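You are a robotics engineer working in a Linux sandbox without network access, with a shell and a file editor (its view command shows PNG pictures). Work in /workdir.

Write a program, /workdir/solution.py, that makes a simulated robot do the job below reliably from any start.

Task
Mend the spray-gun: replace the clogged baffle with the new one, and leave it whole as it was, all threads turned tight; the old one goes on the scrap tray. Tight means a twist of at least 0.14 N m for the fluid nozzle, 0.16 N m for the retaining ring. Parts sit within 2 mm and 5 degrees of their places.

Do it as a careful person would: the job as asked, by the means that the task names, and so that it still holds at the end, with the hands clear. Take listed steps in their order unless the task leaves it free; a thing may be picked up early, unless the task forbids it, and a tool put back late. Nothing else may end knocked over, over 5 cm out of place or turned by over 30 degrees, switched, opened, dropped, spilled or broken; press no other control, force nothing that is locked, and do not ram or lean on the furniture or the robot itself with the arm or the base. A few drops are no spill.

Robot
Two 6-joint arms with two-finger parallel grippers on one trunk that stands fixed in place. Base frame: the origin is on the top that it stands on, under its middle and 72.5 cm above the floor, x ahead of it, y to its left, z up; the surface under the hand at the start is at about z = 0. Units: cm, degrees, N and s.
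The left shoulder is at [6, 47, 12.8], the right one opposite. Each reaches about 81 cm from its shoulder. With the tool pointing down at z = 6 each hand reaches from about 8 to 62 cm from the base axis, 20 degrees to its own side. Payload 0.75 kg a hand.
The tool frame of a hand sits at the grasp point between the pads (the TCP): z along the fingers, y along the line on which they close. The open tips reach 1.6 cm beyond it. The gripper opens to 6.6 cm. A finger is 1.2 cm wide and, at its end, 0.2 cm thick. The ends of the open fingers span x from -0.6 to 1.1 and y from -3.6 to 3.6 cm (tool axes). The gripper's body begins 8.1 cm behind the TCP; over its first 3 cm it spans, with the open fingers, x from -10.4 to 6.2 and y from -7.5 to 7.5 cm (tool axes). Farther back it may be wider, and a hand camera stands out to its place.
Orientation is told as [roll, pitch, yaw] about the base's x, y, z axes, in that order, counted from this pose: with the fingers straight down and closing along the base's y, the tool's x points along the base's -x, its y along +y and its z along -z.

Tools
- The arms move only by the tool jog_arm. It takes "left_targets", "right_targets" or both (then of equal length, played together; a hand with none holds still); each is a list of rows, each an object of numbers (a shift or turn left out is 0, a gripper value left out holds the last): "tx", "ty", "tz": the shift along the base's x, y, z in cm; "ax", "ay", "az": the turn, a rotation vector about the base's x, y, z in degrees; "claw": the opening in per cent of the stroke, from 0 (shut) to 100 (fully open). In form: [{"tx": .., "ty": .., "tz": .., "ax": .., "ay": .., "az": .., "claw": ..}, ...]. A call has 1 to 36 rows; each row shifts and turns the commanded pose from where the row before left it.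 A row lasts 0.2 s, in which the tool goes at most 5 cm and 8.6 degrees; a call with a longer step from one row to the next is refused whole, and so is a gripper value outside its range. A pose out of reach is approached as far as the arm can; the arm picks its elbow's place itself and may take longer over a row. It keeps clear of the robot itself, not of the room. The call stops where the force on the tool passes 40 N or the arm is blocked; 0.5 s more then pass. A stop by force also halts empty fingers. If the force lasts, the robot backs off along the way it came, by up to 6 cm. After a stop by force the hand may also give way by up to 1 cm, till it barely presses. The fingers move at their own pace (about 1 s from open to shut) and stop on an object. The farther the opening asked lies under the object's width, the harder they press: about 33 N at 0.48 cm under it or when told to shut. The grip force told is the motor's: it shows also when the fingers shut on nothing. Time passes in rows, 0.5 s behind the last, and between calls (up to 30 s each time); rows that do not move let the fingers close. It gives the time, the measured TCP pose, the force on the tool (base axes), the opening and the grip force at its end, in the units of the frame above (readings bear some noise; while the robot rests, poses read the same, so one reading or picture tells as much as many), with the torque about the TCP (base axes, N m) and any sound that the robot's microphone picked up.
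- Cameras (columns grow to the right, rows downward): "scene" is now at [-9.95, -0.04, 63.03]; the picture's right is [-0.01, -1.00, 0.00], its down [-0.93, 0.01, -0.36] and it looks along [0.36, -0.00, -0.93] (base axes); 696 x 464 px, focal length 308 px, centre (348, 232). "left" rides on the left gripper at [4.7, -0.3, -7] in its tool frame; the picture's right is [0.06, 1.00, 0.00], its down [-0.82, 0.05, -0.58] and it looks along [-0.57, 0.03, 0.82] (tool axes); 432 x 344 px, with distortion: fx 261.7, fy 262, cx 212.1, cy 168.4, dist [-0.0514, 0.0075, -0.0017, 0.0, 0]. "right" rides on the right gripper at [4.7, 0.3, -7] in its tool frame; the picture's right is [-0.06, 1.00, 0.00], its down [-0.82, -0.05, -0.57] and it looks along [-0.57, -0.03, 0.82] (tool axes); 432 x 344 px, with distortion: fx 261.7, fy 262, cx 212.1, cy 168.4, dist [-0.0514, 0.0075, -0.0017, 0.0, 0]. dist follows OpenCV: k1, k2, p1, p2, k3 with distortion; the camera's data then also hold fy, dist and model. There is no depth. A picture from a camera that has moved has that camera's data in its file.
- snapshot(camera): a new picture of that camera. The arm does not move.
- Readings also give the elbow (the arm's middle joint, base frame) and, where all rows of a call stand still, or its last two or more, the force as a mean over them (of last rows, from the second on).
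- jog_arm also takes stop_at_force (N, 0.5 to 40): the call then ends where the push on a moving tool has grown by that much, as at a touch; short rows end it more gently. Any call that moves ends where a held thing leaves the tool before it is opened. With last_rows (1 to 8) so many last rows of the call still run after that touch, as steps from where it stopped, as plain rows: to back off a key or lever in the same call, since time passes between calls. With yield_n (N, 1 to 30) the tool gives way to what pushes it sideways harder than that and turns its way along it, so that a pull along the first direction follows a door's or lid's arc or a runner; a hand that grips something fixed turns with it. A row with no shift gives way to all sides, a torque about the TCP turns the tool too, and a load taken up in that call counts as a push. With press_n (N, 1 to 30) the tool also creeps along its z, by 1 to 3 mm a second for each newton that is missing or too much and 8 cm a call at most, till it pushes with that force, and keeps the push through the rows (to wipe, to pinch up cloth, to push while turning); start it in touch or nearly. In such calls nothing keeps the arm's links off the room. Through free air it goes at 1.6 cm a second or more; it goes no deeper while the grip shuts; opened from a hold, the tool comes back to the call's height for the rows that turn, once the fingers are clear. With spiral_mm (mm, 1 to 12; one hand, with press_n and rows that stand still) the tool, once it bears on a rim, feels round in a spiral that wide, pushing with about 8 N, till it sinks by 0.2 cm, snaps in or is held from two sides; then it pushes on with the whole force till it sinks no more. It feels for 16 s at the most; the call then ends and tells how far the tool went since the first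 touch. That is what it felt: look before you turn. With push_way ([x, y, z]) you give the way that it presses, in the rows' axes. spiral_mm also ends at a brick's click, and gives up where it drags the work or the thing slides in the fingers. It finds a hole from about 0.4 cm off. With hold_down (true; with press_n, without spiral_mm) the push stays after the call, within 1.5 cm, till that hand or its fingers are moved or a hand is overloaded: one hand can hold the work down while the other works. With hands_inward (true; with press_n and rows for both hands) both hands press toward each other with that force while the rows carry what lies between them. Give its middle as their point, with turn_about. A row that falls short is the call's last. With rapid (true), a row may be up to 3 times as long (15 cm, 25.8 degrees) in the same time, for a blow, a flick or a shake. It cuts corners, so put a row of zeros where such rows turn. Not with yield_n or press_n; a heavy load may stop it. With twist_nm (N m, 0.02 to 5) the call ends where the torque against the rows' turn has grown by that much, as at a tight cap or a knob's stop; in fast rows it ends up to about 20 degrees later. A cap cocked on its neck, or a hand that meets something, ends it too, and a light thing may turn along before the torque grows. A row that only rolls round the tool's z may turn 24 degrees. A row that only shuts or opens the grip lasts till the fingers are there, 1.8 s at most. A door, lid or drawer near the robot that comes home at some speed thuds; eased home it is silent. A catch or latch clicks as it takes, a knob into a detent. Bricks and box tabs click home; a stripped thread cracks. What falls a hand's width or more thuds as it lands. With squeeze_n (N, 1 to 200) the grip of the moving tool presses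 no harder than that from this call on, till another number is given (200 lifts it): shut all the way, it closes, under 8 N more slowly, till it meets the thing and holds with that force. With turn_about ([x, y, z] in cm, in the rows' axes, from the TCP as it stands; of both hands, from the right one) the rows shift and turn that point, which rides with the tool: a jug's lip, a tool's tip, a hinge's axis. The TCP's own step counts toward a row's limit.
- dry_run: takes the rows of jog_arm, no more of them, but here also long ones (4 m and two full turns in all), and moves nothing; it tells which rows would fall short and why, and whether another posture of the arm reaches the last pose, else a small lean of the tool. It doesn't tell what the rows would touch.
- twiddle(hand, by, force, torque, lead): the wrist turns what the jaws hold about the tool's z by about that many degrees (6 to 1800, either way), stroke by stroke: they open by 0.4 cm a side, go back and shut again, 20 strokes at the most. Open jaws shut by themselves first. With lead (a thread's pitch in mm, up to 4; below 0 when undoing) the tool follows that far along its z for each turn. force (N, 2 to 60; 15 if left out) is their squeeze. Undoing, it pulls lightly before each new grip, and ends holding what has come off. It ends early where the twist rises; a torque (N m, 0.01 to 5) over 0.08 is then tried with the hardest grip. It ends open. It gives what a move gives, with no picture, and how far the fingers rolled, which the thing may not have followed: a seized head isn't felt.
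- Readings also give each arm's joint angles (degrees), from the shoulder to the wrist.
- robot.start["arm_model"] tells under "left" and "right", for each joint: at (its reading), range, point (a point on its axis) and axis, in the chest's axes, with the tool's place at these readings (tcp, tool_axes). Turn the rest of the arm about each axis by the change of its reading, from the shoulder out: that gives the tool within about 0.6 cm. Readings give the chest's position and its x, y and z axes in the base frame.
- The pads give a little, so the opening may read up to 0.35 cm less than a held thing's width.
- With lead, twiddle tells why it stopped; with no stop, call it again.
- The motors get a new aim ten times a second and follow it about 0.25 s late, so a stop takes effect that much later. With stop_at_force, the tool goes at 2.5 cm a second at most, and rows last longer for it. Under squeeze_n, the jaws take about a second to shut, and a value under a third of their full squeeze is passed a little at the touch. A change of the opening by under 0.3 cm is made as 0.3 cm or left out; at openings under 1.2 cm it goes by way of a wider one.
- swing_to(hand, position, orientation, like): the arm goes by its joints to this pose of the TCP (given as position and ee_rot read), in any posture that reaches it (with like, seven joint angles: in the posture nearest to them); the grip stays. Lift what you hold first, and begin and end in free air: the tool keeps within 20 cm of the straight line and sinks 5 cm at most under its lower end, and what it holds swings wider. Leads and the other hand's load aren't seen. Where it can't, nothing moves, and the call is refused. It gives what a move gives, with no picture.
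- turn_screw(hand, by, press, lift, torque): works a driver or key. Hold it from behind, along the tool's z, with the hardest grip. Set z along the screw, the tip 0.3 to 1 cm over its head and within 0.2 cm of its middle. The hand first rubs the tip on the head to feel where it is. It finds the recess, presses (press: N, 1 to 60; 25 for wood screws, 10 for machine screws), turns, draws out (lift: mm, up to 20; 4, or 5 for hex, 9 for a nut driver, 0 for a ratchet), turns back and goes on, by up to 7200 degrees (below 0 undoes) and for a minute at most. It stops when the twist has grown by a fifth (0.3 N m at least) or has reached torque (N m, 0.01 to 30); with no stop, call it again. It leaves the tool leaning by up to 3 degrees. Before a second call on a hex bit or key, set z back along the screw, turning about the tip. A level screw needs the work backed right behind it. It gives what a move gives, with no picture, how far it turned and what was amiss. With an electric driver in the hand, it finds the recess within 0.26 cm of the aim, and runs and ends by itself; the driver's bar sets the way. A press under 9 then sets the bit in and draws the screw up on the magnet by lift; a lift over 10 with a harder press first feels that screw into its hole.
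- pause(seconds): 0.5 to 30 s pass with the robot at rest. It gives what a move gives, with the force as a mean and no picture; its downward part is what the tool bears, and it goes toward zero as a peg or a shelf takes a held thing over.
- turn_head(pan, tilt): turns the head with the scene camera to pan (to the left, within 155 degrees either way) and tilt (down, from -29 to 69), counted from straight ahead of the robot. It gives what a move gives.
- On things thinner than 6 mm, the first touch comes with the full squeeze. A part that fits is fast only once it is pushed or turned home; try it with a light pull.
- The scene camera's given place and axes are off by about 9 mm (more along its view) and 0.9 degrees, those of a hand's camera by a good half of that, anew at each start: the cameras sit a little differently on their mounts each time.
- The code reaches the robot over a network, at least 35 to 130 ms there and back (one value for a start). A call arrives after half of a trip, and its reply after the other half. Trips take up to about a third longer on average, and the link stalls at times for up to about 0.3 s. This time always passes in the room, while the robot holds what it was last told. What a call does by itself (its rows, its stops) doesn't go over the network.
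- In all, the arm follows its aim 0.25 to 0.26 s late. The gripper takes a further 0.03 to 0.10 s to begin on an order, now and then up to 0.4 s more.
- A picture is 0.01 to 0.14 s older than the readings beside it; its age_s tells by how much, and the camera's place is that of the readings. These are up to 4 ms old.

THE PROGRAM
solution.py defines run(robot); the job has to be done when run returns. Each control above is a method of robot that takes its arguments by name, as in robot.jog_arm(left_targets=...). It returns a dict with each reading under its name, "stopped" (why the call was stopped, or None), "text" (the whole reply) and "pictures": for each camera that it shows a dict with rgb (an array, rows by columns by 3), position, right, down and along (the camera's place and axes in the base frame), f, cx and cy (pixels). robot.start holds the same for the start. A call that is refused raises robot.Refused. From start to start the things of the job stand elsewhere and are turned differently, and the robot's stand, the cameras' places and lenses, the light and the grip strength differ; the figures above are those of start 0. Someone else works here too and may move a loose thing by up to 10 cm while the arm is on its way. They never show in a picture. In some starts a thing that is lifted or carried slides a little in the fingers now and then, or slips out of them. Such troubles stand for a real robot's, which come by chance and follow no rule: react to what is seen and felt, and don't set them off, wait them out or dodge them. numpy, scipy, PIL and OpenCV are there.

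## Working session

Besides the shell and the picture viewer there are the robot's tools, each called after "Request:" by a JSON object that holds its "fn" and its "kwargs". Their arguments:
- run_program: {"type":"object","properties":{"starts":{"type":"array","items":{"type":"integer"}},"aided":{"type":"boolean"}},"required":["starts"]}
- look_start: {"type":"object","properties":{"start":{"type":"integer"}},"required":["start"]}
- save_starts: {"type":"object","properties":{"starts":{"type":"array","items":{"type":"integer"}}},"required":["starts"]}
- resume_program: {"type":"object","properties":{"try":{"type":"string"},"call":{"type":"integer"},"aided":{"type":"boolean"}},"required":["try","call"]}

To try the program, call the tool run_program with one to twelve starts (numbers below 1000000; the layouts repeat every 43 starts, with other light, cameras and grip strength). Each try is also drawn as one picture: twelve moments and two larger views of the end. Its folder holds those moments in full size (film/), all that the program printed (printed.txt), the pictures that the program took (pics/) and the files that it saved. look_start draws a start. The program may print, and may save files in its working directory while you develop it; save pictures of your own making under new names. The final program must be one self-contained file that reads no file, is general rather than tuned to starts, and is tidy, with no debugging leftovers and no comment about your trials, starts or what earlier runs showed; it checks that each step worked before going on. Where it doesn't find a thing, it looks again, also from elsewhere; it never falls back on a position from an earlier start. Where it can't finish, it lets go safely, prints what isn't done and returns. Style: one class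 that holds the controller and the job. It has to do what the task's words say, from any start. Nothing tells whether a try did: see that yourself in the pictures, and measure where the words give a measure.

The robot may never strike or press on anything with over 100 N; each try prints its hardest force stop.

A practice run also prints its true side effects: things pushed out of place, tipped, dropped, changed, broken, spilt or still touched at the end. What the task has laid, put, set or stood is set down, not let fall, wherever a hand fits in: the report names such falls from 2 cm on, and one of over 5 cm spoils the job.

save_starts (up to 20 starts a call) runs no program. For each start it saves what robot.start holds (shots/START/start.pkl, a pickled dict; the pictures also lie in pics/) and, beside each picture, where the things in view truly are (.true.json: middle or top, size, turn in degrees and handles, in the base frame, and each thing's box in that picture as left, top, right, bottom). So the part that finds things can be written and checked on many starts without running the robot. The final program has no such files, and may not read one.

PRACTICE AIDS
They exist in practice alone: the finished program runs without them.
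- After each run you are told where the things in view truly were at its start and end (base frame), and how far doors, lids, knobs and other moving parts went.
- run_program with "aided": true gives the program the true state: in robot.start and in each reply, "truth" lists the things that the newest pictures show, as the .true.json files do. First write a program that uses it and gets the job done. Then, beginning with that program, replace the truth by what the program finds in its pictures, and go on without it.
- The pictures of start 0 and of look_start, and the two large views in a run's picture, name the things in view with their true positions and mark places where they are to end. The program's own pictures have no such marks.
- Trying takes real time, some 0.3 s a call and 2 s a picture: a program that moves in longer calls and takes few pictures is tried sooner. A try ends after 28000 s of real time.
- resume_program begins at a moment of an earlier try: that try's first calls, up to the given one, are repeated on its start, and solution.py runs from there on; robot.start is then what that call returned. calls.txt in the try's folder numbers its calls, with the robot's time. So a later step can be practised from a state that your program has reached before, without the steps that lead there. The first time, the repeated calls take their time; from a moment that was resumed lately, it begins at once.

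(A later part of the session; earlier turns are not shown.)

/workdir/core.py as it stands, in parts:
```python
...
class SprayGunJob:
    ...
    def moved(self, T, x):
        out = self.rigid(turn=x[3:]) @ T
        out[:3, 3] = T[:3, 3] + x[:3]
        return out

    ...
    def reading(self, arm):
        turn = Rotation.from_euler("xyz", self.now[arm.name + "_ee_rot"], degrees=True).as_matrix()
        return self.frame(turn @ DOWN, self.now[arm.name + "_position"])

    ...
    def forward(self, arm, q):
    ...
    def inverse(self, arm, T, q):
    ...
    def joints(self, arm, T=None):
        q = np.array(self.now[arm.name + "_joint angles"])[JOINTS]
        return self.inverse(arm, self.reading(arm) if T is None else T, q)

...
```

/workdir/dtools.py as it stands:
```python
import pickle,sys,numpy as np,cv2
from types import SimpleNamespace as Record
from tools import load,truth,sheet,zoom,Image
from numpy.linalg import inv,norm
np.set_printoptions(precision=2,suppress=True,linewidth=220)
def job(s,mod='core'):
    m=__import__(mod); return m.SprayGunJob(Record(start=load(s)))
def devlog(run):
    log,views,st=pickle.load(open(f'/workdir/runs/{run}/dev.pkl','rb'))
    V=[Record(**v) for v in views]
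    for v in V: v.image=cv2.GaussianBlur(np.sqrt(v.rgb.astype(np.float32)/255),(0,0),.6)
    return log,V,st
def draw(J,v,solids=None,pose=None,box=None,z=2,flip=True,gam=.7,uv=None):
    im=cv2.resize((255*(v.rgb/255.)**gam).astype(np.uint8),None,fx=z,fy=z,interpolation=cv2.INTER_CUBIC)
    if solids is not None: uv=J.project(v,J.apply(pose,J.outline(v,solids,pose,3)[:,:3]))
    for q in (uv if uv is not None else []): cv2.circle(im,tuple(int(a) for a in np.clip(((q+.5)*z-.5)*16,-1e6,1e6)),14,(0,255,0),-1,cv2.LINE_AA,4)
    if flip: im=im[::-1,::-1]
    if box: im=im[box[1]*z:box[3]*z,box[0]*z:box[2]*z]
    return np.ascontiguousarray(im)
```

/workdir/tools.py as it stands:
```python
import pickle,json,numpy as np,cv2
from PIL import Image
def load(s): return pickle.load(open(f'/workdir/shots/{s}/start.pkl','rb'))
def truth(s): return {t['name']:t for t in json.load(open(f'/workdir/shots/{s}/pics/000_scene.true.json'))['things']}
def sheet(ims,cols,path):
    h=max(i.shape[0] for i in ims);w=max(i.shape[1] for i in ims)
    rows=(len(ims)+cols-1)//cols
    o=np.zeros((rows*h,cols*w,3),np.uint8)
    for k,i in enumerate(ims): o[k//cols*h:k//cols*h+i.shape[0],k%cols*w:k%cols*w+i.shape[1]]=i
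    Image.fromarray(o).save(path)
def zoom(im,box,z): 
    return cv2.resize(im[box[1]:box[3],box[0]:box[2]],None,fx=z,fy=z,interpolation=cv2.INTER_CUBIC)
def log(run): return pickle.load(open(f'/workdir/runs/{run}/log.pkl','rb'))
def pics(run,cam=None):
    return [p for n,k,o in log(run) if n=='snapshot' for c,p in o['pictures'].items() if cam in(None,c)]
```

View /workdir/tmp/a.png

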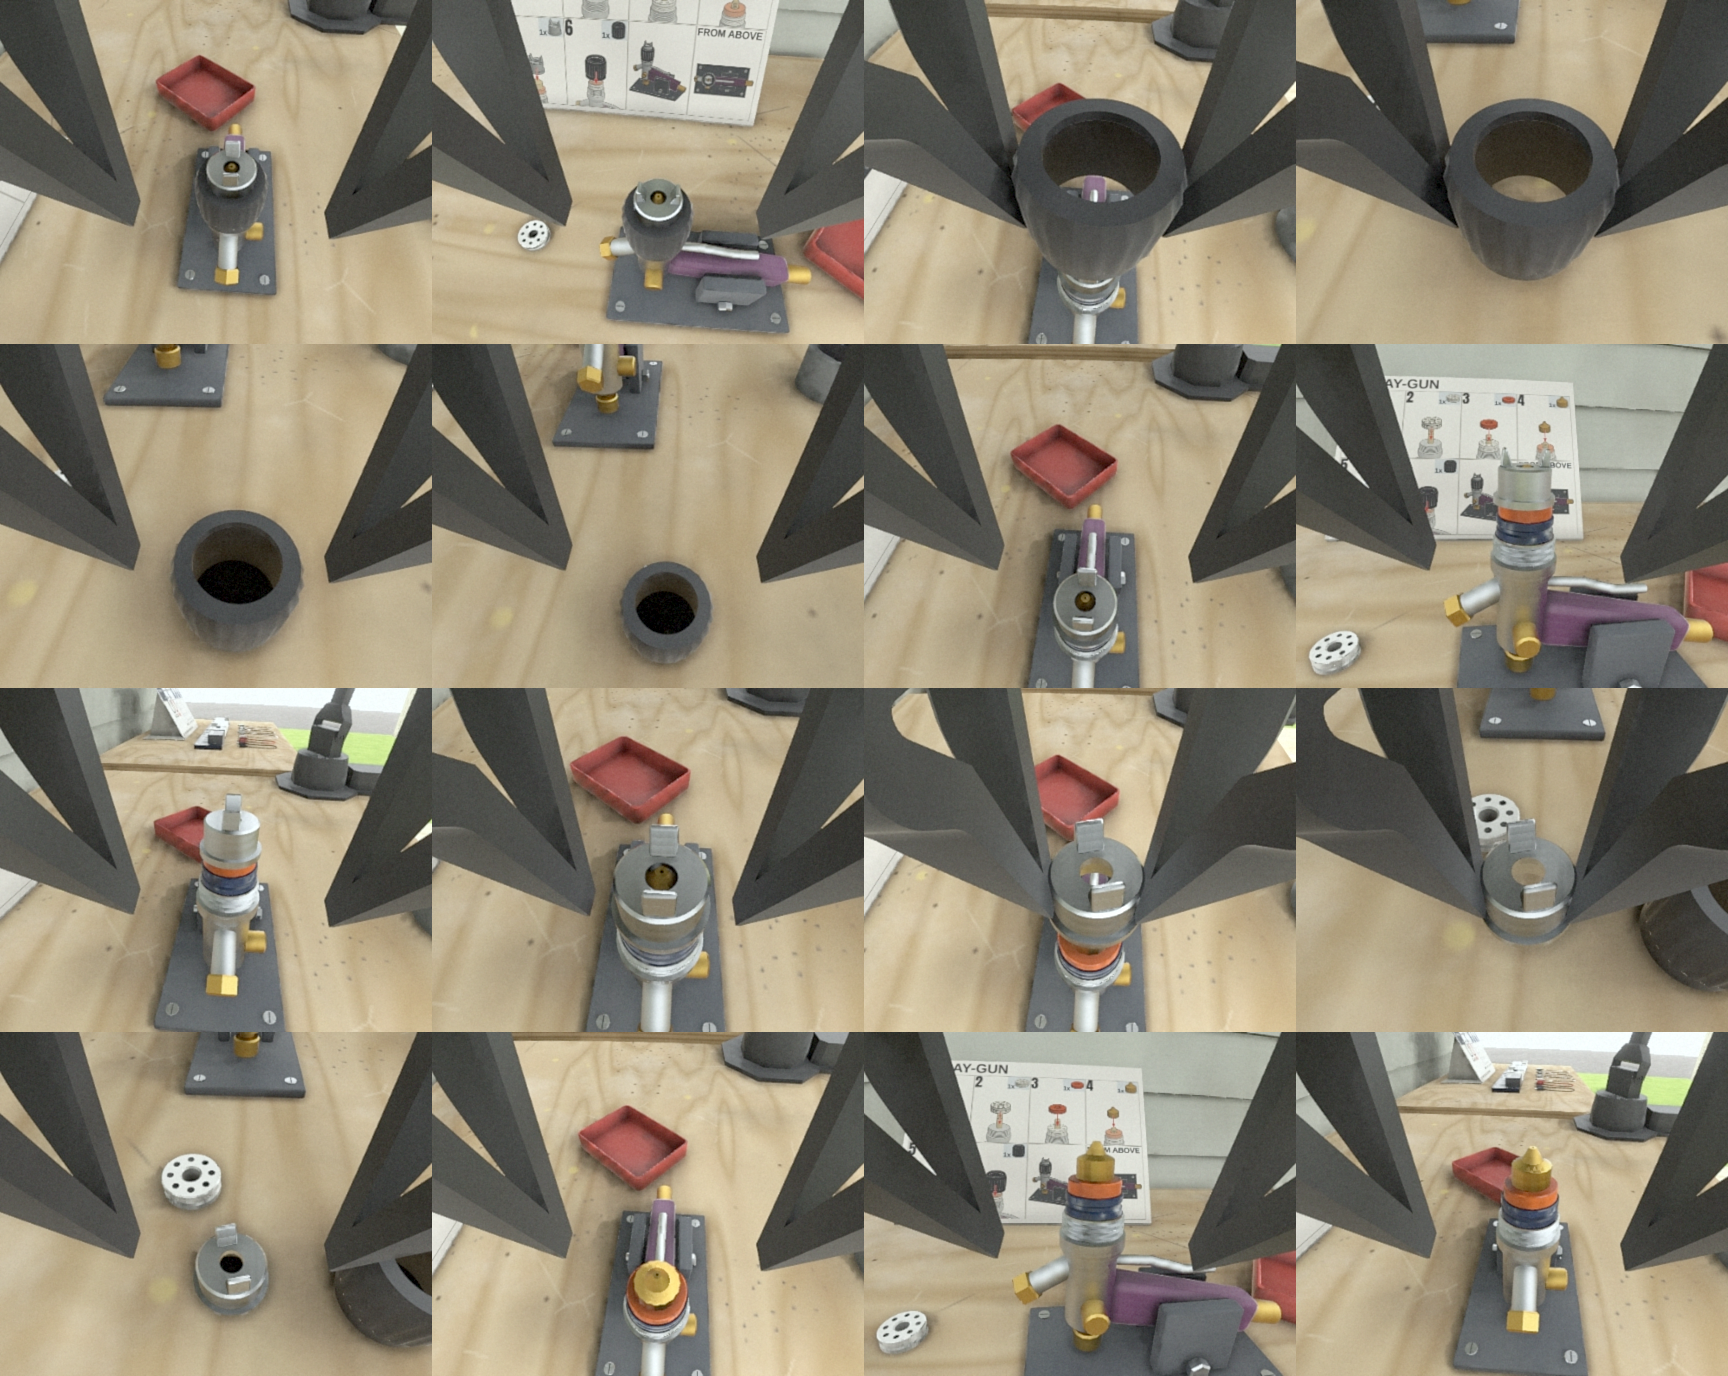

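```bash
cd /workdir && cat > an4.py <<'E'
from dtools import *
from scipy.optimize import least_squares
import sys
run=sys.argv[1]; s=int(run.split('start')[1])
J=job(s); A=J.left
log,V,st=devlog(run)
cmd=A.command.copy(); D=[]; qprev=J.joints(A); seg=0
for n,(name,k,o) in enumerate(log):
    if 'left_position' not in o: continue
    J.now=dict(J.now,**o)
    if name=='jog_arm' and 'left_targets' in k:
        for r in k['left_targets']: cmd=J.moved(cmd,np.array([r.get(a,0) for a in ("tx","ty","tz","ax","ay","az")]))
        if o['stopped']: cmd=J.reading(A); seg+=1
        q=J.joints(A)
        D.append((n+1,seg,cmd.copy(),q,q-qprev,o['left_ft_force'],o['left_grasp_force'],len(k['left_targets']),o['left_torque']))
        qprev=q
for n,seg,c,q,dq,F,g,m,Tq in D[:70]:
    qc=J.inverse(A,c,q)
    T=J.forward(A,q)[0]; Jm=J.forward(A,q)[1]
    tau=(Jm[:3].T@np.array(F)/100*180/np.pi+Jm[3:].T@np.array(Tq))
    print(n,seg,m,'G' if g>5 else ' ','dq',dq,'lag',qc-q,'tau',tau,'q6 %.0f'%q[5])
E
python an4.py 009_start12
```

```text
2 0 21   dq [ -3.51 -22.81  54.27   1.12 -31.42 -93.62] lag [ 0.97 -0.91  1.31 -0.95 -2.21  1.14] tau [-0.38  0.09 -2.04 -0.27 -1.21 -0.01] q6 -44
5 0 5   dq [  7.25  15.96 -26.69  -0.85  11.16   7.48] lag [ 0.96  0.12 -0.28 -1.16 -0.54  0.99] tau [-0.45  0.62  2.38 -0.26  1.14 -0.04] q6 -37
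6 0 4   dq [  5.45   8.92 -10.79  -0.06   1.16   5.15] lag [ 0.9   0.16  0.03 -1.27 -1.    1.16] tau [-0.12  1.22  2.92 -0.01  1.39 -0.02] q6 -32
8 0 1   dq [ 0.66  1.34  1.42  1.57 -5.56  0.53] lag [ 0.77  0.57  0.41 -0.86 -1.03  0.94] tau [-0.23 -1.01 -1.17 -0.13 -0.25 -0.01] q6 -31
10 0 14   dq [  2.52   5.51 -12.08  -0.75   7.12  87.59] lag [ 0.21  0.82 -1.19 -0.06  0.43  0.31] tau [ 0.18  0.56  2.61  0.03  1.69 -0.01] q6 56
11 0 2   dq [ 4.52 -3.08  3.52  0.17 -0.91  9.72] lag [ 0.18 -1.29  0.03  0.35  0.1   0.02] tau [-0.06 -0.68 -2.7  -0.04 -1.66  0.03] q6 66
13 0 2   dq [-4.39  3.28 -4.16  0.19  2.07 -9.44] lag [-0.49  0.99 -1.39  0.14  0.68 -0.76] tau [0.43 0.8  2.67 0.15 1.6  0.05] q6 57
14 0 14   dq [  2.73  11.29 -13.16  -1.28   3.01  87.15] lag [-0.48 -0.25  0.11  1.09 -0.99 -0.21] tau [-0.27  1.57  3.19 -0.07  1.94  0.01] q6 144
16 0 14   dq [ -4.02 -10.96  12.41   2.49  -3.58 -88.45] lag [ 0.01 -1.04 -0.48  0.02  0.81 -0.24] tau [-0.1  -0.26 -2.52 -0.03 -2.03 -0.01] q6 55
17 0 14   dq [ -1.02  -3.12  10.04   0.04  -5.53 -86.45] lag [ 0.18 -1.46  0.11 -1.08 -0.52  0.16] tau [ 0.03 -0.1  -2.42  0.11 -1.65  0.04] q6 -31
19 0 4   dq [  1.34   4.22   6.29  -0.49 -11.27  -8.72] lag [ 0.55  0.45  0.13 -1.22 -0.87  0.53] tau [-0.12 -1.23 -1.18 -0.07 -0.15  0.  ] q6 -40
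20 0 1   dq [ 0.07  0.26  0.13 -0.23 -0.44  0.21] lag [ 0.64  0.44  0.11 -1.32 -0.77  0.99] tau [ 0.08 -1.14 -1.04  0.1  -0.08 -0.  ] q6 -39
21 0 1   dq [ 0.05  0.03  0.13 -0.07 -0.08  0.06] lag [ 0.71  0.48 -0.01 -1.42 -0.71  1.14] tau [ 0.19 -1.34 -1.22  0.14 -0.13 -0.03] q6 -39
22 0 1 G dq [ 0.14  0.03 -0.01 -0.61 -0.24  0.2 ] lag [ 0.57  0.44  0.01 -0.81 -0.47  0.94] tau [-0.59 -2.42 -1.86 -0.08 -0.1  -0.09] q6 -39
23 0 24 G dq [  0.71   0.17  -0.43  -1.19   0.39 181.41] lag [-0.31 -1.63 -0.67  0.63  0.47 -0.32] tau [-1.1  10.88  4.94  0.31 -1.72 -0.02] q6 142
24 0 1 G dq [ 0.09  0.26 -0.42 -0.24  0.63  0.35] lag [-0.4  -2.16 -1.2   0.87  1.08 -0.97] tau [-0.31 14.12  6.67  0.44 -2.18 -0.04] q6 143
26 0 1 G dq [-0.01  0.01  0.    0.   -0.01 -0.01] lag [-0.39 -1.68  0.82  0.86 -1.52 -0.95] tau [-0.2  -0.   -2.92  0.55 -1.67 -0.06] q6 143
27 0 1   dq [-0.   -0.26  0.27 -0.02 -0.15 -0.2 ] lag [-0.39 -1.42  0.55  0.88 -1.37 -0.75] tau [ 0.14 -0.45 -2.57  0.09 -1.55  0.02] q6 142
28 0 26   dq [  -0.76   -0.03    0.31    1.56    0.4  -181.24] lag [ 0.38  0.31 -0.32 -1.05 -1.02  0.51] tau [ 0.26  0.77  2.53  0.12  1.37 -0.  ] q6 -39
29 0 1   dq [ 0.   -0.01 -0.01  0.42 -0.8  -0.21] lag [ 0.34 -1.4   0.12 -0.94 -1.27  0.53] tau [ 0.2   0.69 -0.08  0.08 -0.28  0.02] q6 -39
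30 0 1   dq [-0.06  0.02 -0.07  0.    0.05 -0.06] lag [ 0.37 -1.52  0.23 -1.32 -1.31  0.56] tau [ 0.08  0.42 -0.31  0.06 -0.32  0.02] q6 -39
31 0 1 G dq [-0.14 -0.09  0.11 -0.16 -0.15 -0.1 ] lag [ 0.51 -1.43  0.12 -1.16 -1.16  0.66] tau [-0.15  0.37 -0.91 -0.03 -0.69 -0.02] q6 -39
32 0 24 G dq [  0.99   0.02  -0.39  -1.79   0.28 181.03] lag [-0.24 -1.79 -0.43  0.92 -0.17 -0.09] tau [-0.72  9.36  5.62 -0.04 -0.48 -0.  ] q6 142
33 0 1 G dq [-0.04  0.37 -0.59  0.07  0.78  0.04] lag [-0.44 -2.44 -0.81  0.86  0.28 -0.42] tau [-0.74 12.19  7.11 -0.14 -0.94 -0.05] q6 142
35 0 1 G dq [ 0.02 -0.27  0.43 -0.05 -0.58  0.04] lag [-0.46 -1.68  0.79  0.91 -1.76 -0.46] tau [-0.97 -0.07 -2.5   0.12 -1.22 -0.06] q6 142
36 0 1   dq [ 0.01 -0.04  0.04 -0.02 -0.14  0.02] lag [-0.48 -1.64  0.76  0.93 -1.62 -0.48] tau [-0.    0.1  -2.11  0.03 -1.47 -0.  ] q6 142
37 0 27   dq [  -0.86   -0.08    0.24    1.52    0.23 -180.62] lag [ 0.38  0.28 -0.04 -0.96 -1.1   0.16] tau [ 0.04  0.62  2.69  0.01  1.56 -0.01] q6 -39
38 0 1   dq [ 0.02  0.05 -0.1   0.51 -0.06 -0.61] lag [ 0.38 -1.64  0.58 -0.94 -1.75  0.5 ] tau [ 0.03  0.72 -0.06 -0.02 -0.33 -0.03] q6 -39
39 0 1   dq [ 0.01 -0.04 -0.04 -0.34 -0.32  0.39] lag [ 0.37 -1.71  0.81 -1.03 -1.6   0.56] tau [ 0.05 -0.24 -2.32  0.03 -1.48 -0.03] q6 -39
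40 0 1   dq [ 0.03 -0.18  0.31  0.01 -0.12 -0.28] lag [ 0.34 -1.62  0.72 -0.62 -0.93  0.41] tau [-0.23  0.07 -2.06 -0.13 -1.66 -0.03] q6 -39
41 0 1   dq [-0.05  0.05 -0.01  0.4   0.41  0.35] lag [ 0.38  0.35  0.73 -0.92 -1.2   0.44] tau [-0.36 -0.57 -0.31 -0.08 -0.08  0.04] q6 -39
42 0 1   dq [ 0.02  0.09 -0.   -0.07 -0.14 -0.46] lag [ 0.35  0.26  0.74 -1.33 -1.71  0.44] tau [-0.22 -0.67 -0.14 -0.01  0.32  0.03] q6 -39
43 0 1   dq [-0.07 -0.01  0.06 -0.32 -0.31  0.01] lag [ 0.43 -1.73  0.69 -1.14 -1.45  0.89] tau [ 0.07  0.24 -0.98  0.01 -0.9  -0.  ] q6 -39
44 0 1   dq [ 0.14 -0.05 -0.04  0.09  0.29  0.12] lag [ 0.53 -1.73  0.33 -0.84 -1.07  0.92] tau [-0.2   1.02  0.07 -0.13 -0.61 -0.02] q6 -39
45 0 1 G dq [-0.26 -0.03 -0.   -0.13  0.18  0.08] lag [ 0.79 -1.71  0.33 -0.71 -1.26  0.84] tau [-0.93  0.81 -0.77 -0.49 -0.84 -0.01] q6 -39
46 0 24 G dq [  1.14  -0.09  -0.29  -1.67  -0.5  181.25] lag [-0.4  -1.86 -0.03  1.05  0.01 -0.36] tau [-0.83 10.61  4.84 -0.22 -1.86 -0.06] q6 142
47 0 1 G dq [-0.11  0.03 -0.55 -0.01  1.02  0.18] lag [-0.53 -2.17 -0.45  1.07  0.23 -0.85] tau [-0.7  13.19  6.58 -0.12 -1.88  0.02] q6 142
49 0 1 G dq [ 0.01 -0.14  0.29 -0.04 -0.43  0.13] lag [-0.54  0.45  1.3   1.11 -1.96 -0.97] tau [-0.92 -5.9  -4.99 -0.   -0.26 -0.05] q6 142
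50 0 1   dq [-0.04 -0.12  0.15  0.13 -0.2  -0.07] lag [-0.5   0.56  1.15  0.98 -1.76 -0.9 ] tau [ 0.39 -0.17  0.28  0.16  0.18  0.02] q6 142
51 0 27   dq [  -0.92    0.26    0.57    1.77    0.26 -181.56] lag [ 0.42  0.28  0.01 -1.16 -1.26  0.68] tau [ 0.26  0.23  1.97  0.06  1.28 -0.01] q6 -39
52 0 1   dq [ 0.1  -0.04 -0.15 -0.05 -0.23  0.12] lag [ 0.64  0.33 -0.07 -1.11 -1.67  0.93] tau [-0.11  0.87  2.92 -0.13  1.86 -0.01] q6 -39
53 0 1   dq [ 0.05  0.11 -0.2   0.05 -0.13  0.04] lag [ 0.6   0.26  0.02 -0.86 -1.52  0.87] tau [ 0.21  0.31  2.21  0.01  1.58 -0.06] q6 -39
54 0 1   dq [ 0.03 -0.13 -0.01  0.16  0.26 -0.  ] lag [ 0.33 -1.66  0.45 -1.02 -1.17  0.57] tau [ 0.15  0.48 -1.05  0.02 -1.14 -0.01] q6 -39
55 0 1   dq [-0.03 -0.05  0.02 -0.38 -0.13 -0.13] lag [ 0.32  0.41  0.46 -1.05 -1.61  0.66] tau [ 0.03 -0.22  0.45  0.12  0.51  0.02] q6 -39
56 0 1   dq [-0.02  0.33  0.01  0.12  0.15  0.15] lag [ 0.31  0.17  0.47 -0.72 -1.74  0.87] tau [ 0.12  0.71  2.18 -0.06  1.13 -0.05] q6 -39
57 0 1   dq [-0.07  0.   -0.07  0.29  0.04 -0.04] lag [ 0.36 -1.9   0.56 -0.94 -1.87  0.55] tau [0.09 1.49 1.22 0.01 0.14 0.02] q6 -39
58 0 1   dq [ 0.02 -0.12 -0.07 -0.09  0.   -0.25] lag [ 0.58 -1.92  0.7  -1.29 -1.98  0.78] tau [-0.17  0.98  0.07 -0.02 -0.3   0.05] q6 -39
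59 0 1 G dq [ 0.06 -0.41  0.07 -0.17 -0.57  0.11] lag [ 0.52 -1.5   0.62 -1.12 -1.41  0.68] tau [-0.18  0.3  -2.05  0.02 -1.47  0.02] q6 -39
60 0 24 G dq [  0.59  -0.24   0.02  -1.69   0.47 181.09] lag [-0.29 -1.54 -0.33  0.86 -0.7   0.02] tau [-0.39  8.78  5.32  0.06 -0.21 -0.03] q6 142
61 0 1 G dq [ 0.01  0.79 -1.18 -0.01  1.53  0.39] lag [-0.29 -0.54 -0.12  0.87 -0.98 -0.68] tau [0.37 2.45 3.59 0.06 1.03 0.07] q6 142
63 0 1 G dq [ 0.03 -0.63  0.94 -0.05 -1.23  0.15] lag [-0.32 -1.5   0.99  0.92 -2.37 -0.82] tau [-1.05 -0.54 -1.61  0.22 -0.23  0.01] q6 142
64 0 1   dq [ 0.12 -0.09  0.06 -0.2  -0.87  0.18] lag [-0.44 -1.4   0.92  1.12 -1.5  -1.  ] tau [ 0.21  0.13 -1.92  0.13 -1.32  0.01] q6 143
65 0 26   dq [  -0.81    0.6    -0.12    1.84    1.02 -181.46] lag [ 0.38  0.04  0.47 -1.08 -1.77  0.48] tau [0.36 0.52 2.6  0.14 1.52 0.01] q6 -39
66 0 1   dq [ 0.06 -0.13 -0.06  0.38 -0.41 -0.33] lag [ 0.59 -1.92  1.09 -1.03 -2.09  0.64] tau [ 0.16  0.51 -1.36  0.05 -1.11 -0.02] q6 -39
67 0 1   dq [-0.02 -0.01  0.01 -0.14  0.01  0.02] lag [ 0.61 -1.91  1.28 -1.32 -1.55  0.99] tau [-0.08 -0.14 -2.33  0.04 -1.72 -0.  ] q6 -39
68 0 1   dq [ 0.04 -0.14  0.28 -0.07 -0.06  0.05] lag [ 0.58 -1.77  1.2  -1.3  -1.45  0.99] tau [ 0.12 -0.58 -2.89  0.13 -1.75  0.02] q6 -39
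69 0 1   dq [ 0.04  0.04 -0.03 -0.2   0.21  0.29] lag [ 0.29  0.22  1.22 -1.1  -1.58  0.71] tau [ 0.36 -0.9  -0.62  0.17 -0.1   0.01] q6 -39
70 0 1   dq [-0.1   0.15  0.05  0.1   0.01 -0.13] lag [ 0.34  0.14  1.2  -0.75 -2.15  0.35] tau [ 0.19 -0.76  0.17  0.04  0.53 -0.03] q6 -39
71 0 1   dq [-0.02 -0.   -0.02  0.26 -0.28 -0.19] lag [ 0.38 -1.84  1.22 -0.93 -1.94  0.44] tau [ 0.01  0.06 -1.7   0.03 -1.15  0.02] q6 -39
72 0 1   dq [ 0.03 -0.19 -0.01 -0.25  0.01  0.2 ] lag [ 0.59 -1.68  1.23 -1.09 -1.32  0.58] tau [-0.1  -0.07 -2.34  0.03 -1.8  -0.  ] q6 -39
73 0 1   dq [ 0.13 -0.02  0.05  0.21  0.53 -0.22] lag [ 0.47  0.36  1.19 -0.93 -1.73  0.39] tau [ 0.13 -1.12 -1.25  0.04 -0.47 -0.  ] q6 -39
74 0 1   dq [ 0.02  0.41  0.05 -0.41 -0.14  0.41] lag [ 0.12  0.07  0.75 -0.9  -2.33  0.32] tau [ 0.05  1.02  2.66 -0.01  1.57 -0.01] q6 -39
75 0 1 G dq [-0.23  0.06 -0.13 -0.01 -0.07 -0.23] lag [ 0.35  0.    0.88 -0.89 -2.27  0.55] tau [ 0.01 -0.    1.85 -0.08  1.29 -0.  ] q6 -39
76 0 24 G dq [  0.86  -0.32   0.12  -1.29  -0.8  180.28] lag [-0.37 -1.94  0.05  0.96 -0.32  0.02] tau [-0.3  12.21  6.58  0.01 -1.31 -0.05] q6 141
77 0 1 G dq [-0.15  0.1  -0.64  0.14  1.17  0.21] lag [-0.45 -2.3  -0.29  0.83 -0.25 -0.49] tau [ 0.02 14.24  7.96  0.18 -1.35  0.02] q6 141
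79 0 1 G dq [-0.02 -0.33  0.51  0.02 -0.68 -0.02] lag [-0.43 -1.5   1.25  0.81 -2.18 -0.47] tau [-0.59 -0.45 -2.98  0.28 -1.38 -0.04] q6 141
80 0 1   dq [ 0.   -0.08  0.18 -0.03 -0.38  0.02] lag [-0.43 -1.42  1.07  0.84 -1.8  -0.48] tau [-0.18 -0.3  -2.55 -0.05 -1.6  -0.02] q6 141
81 0 27   dq [  -0.75    0.25    0.05    1.42    0.55 -180.6 ] lag [ 0.32  0.18  0.46 -0.94 -1.59  0.14] tau [0.19 0.27 0.98 0.02 0.71 0.01] q6 -39
82 0 1   dq [ 0.36  0.06 -0.38  0.06  0.24 -0.04] lag [ 0.31  0.15  0.63 -0.68 -1.71  0.19] tau [ 0.14  0.6   2.32  0.    1.26 -0.01] q6 -39
83 0 1   dq [-0.23 -0.02 -0.    0.43 -0.03  0.07] lag [ 0.15  0.17  1.08 -1.11 -2.23  0.42] tau [ 0.18 -0.51  0.45  0.02  0.68 -0.03] q6 -39
```

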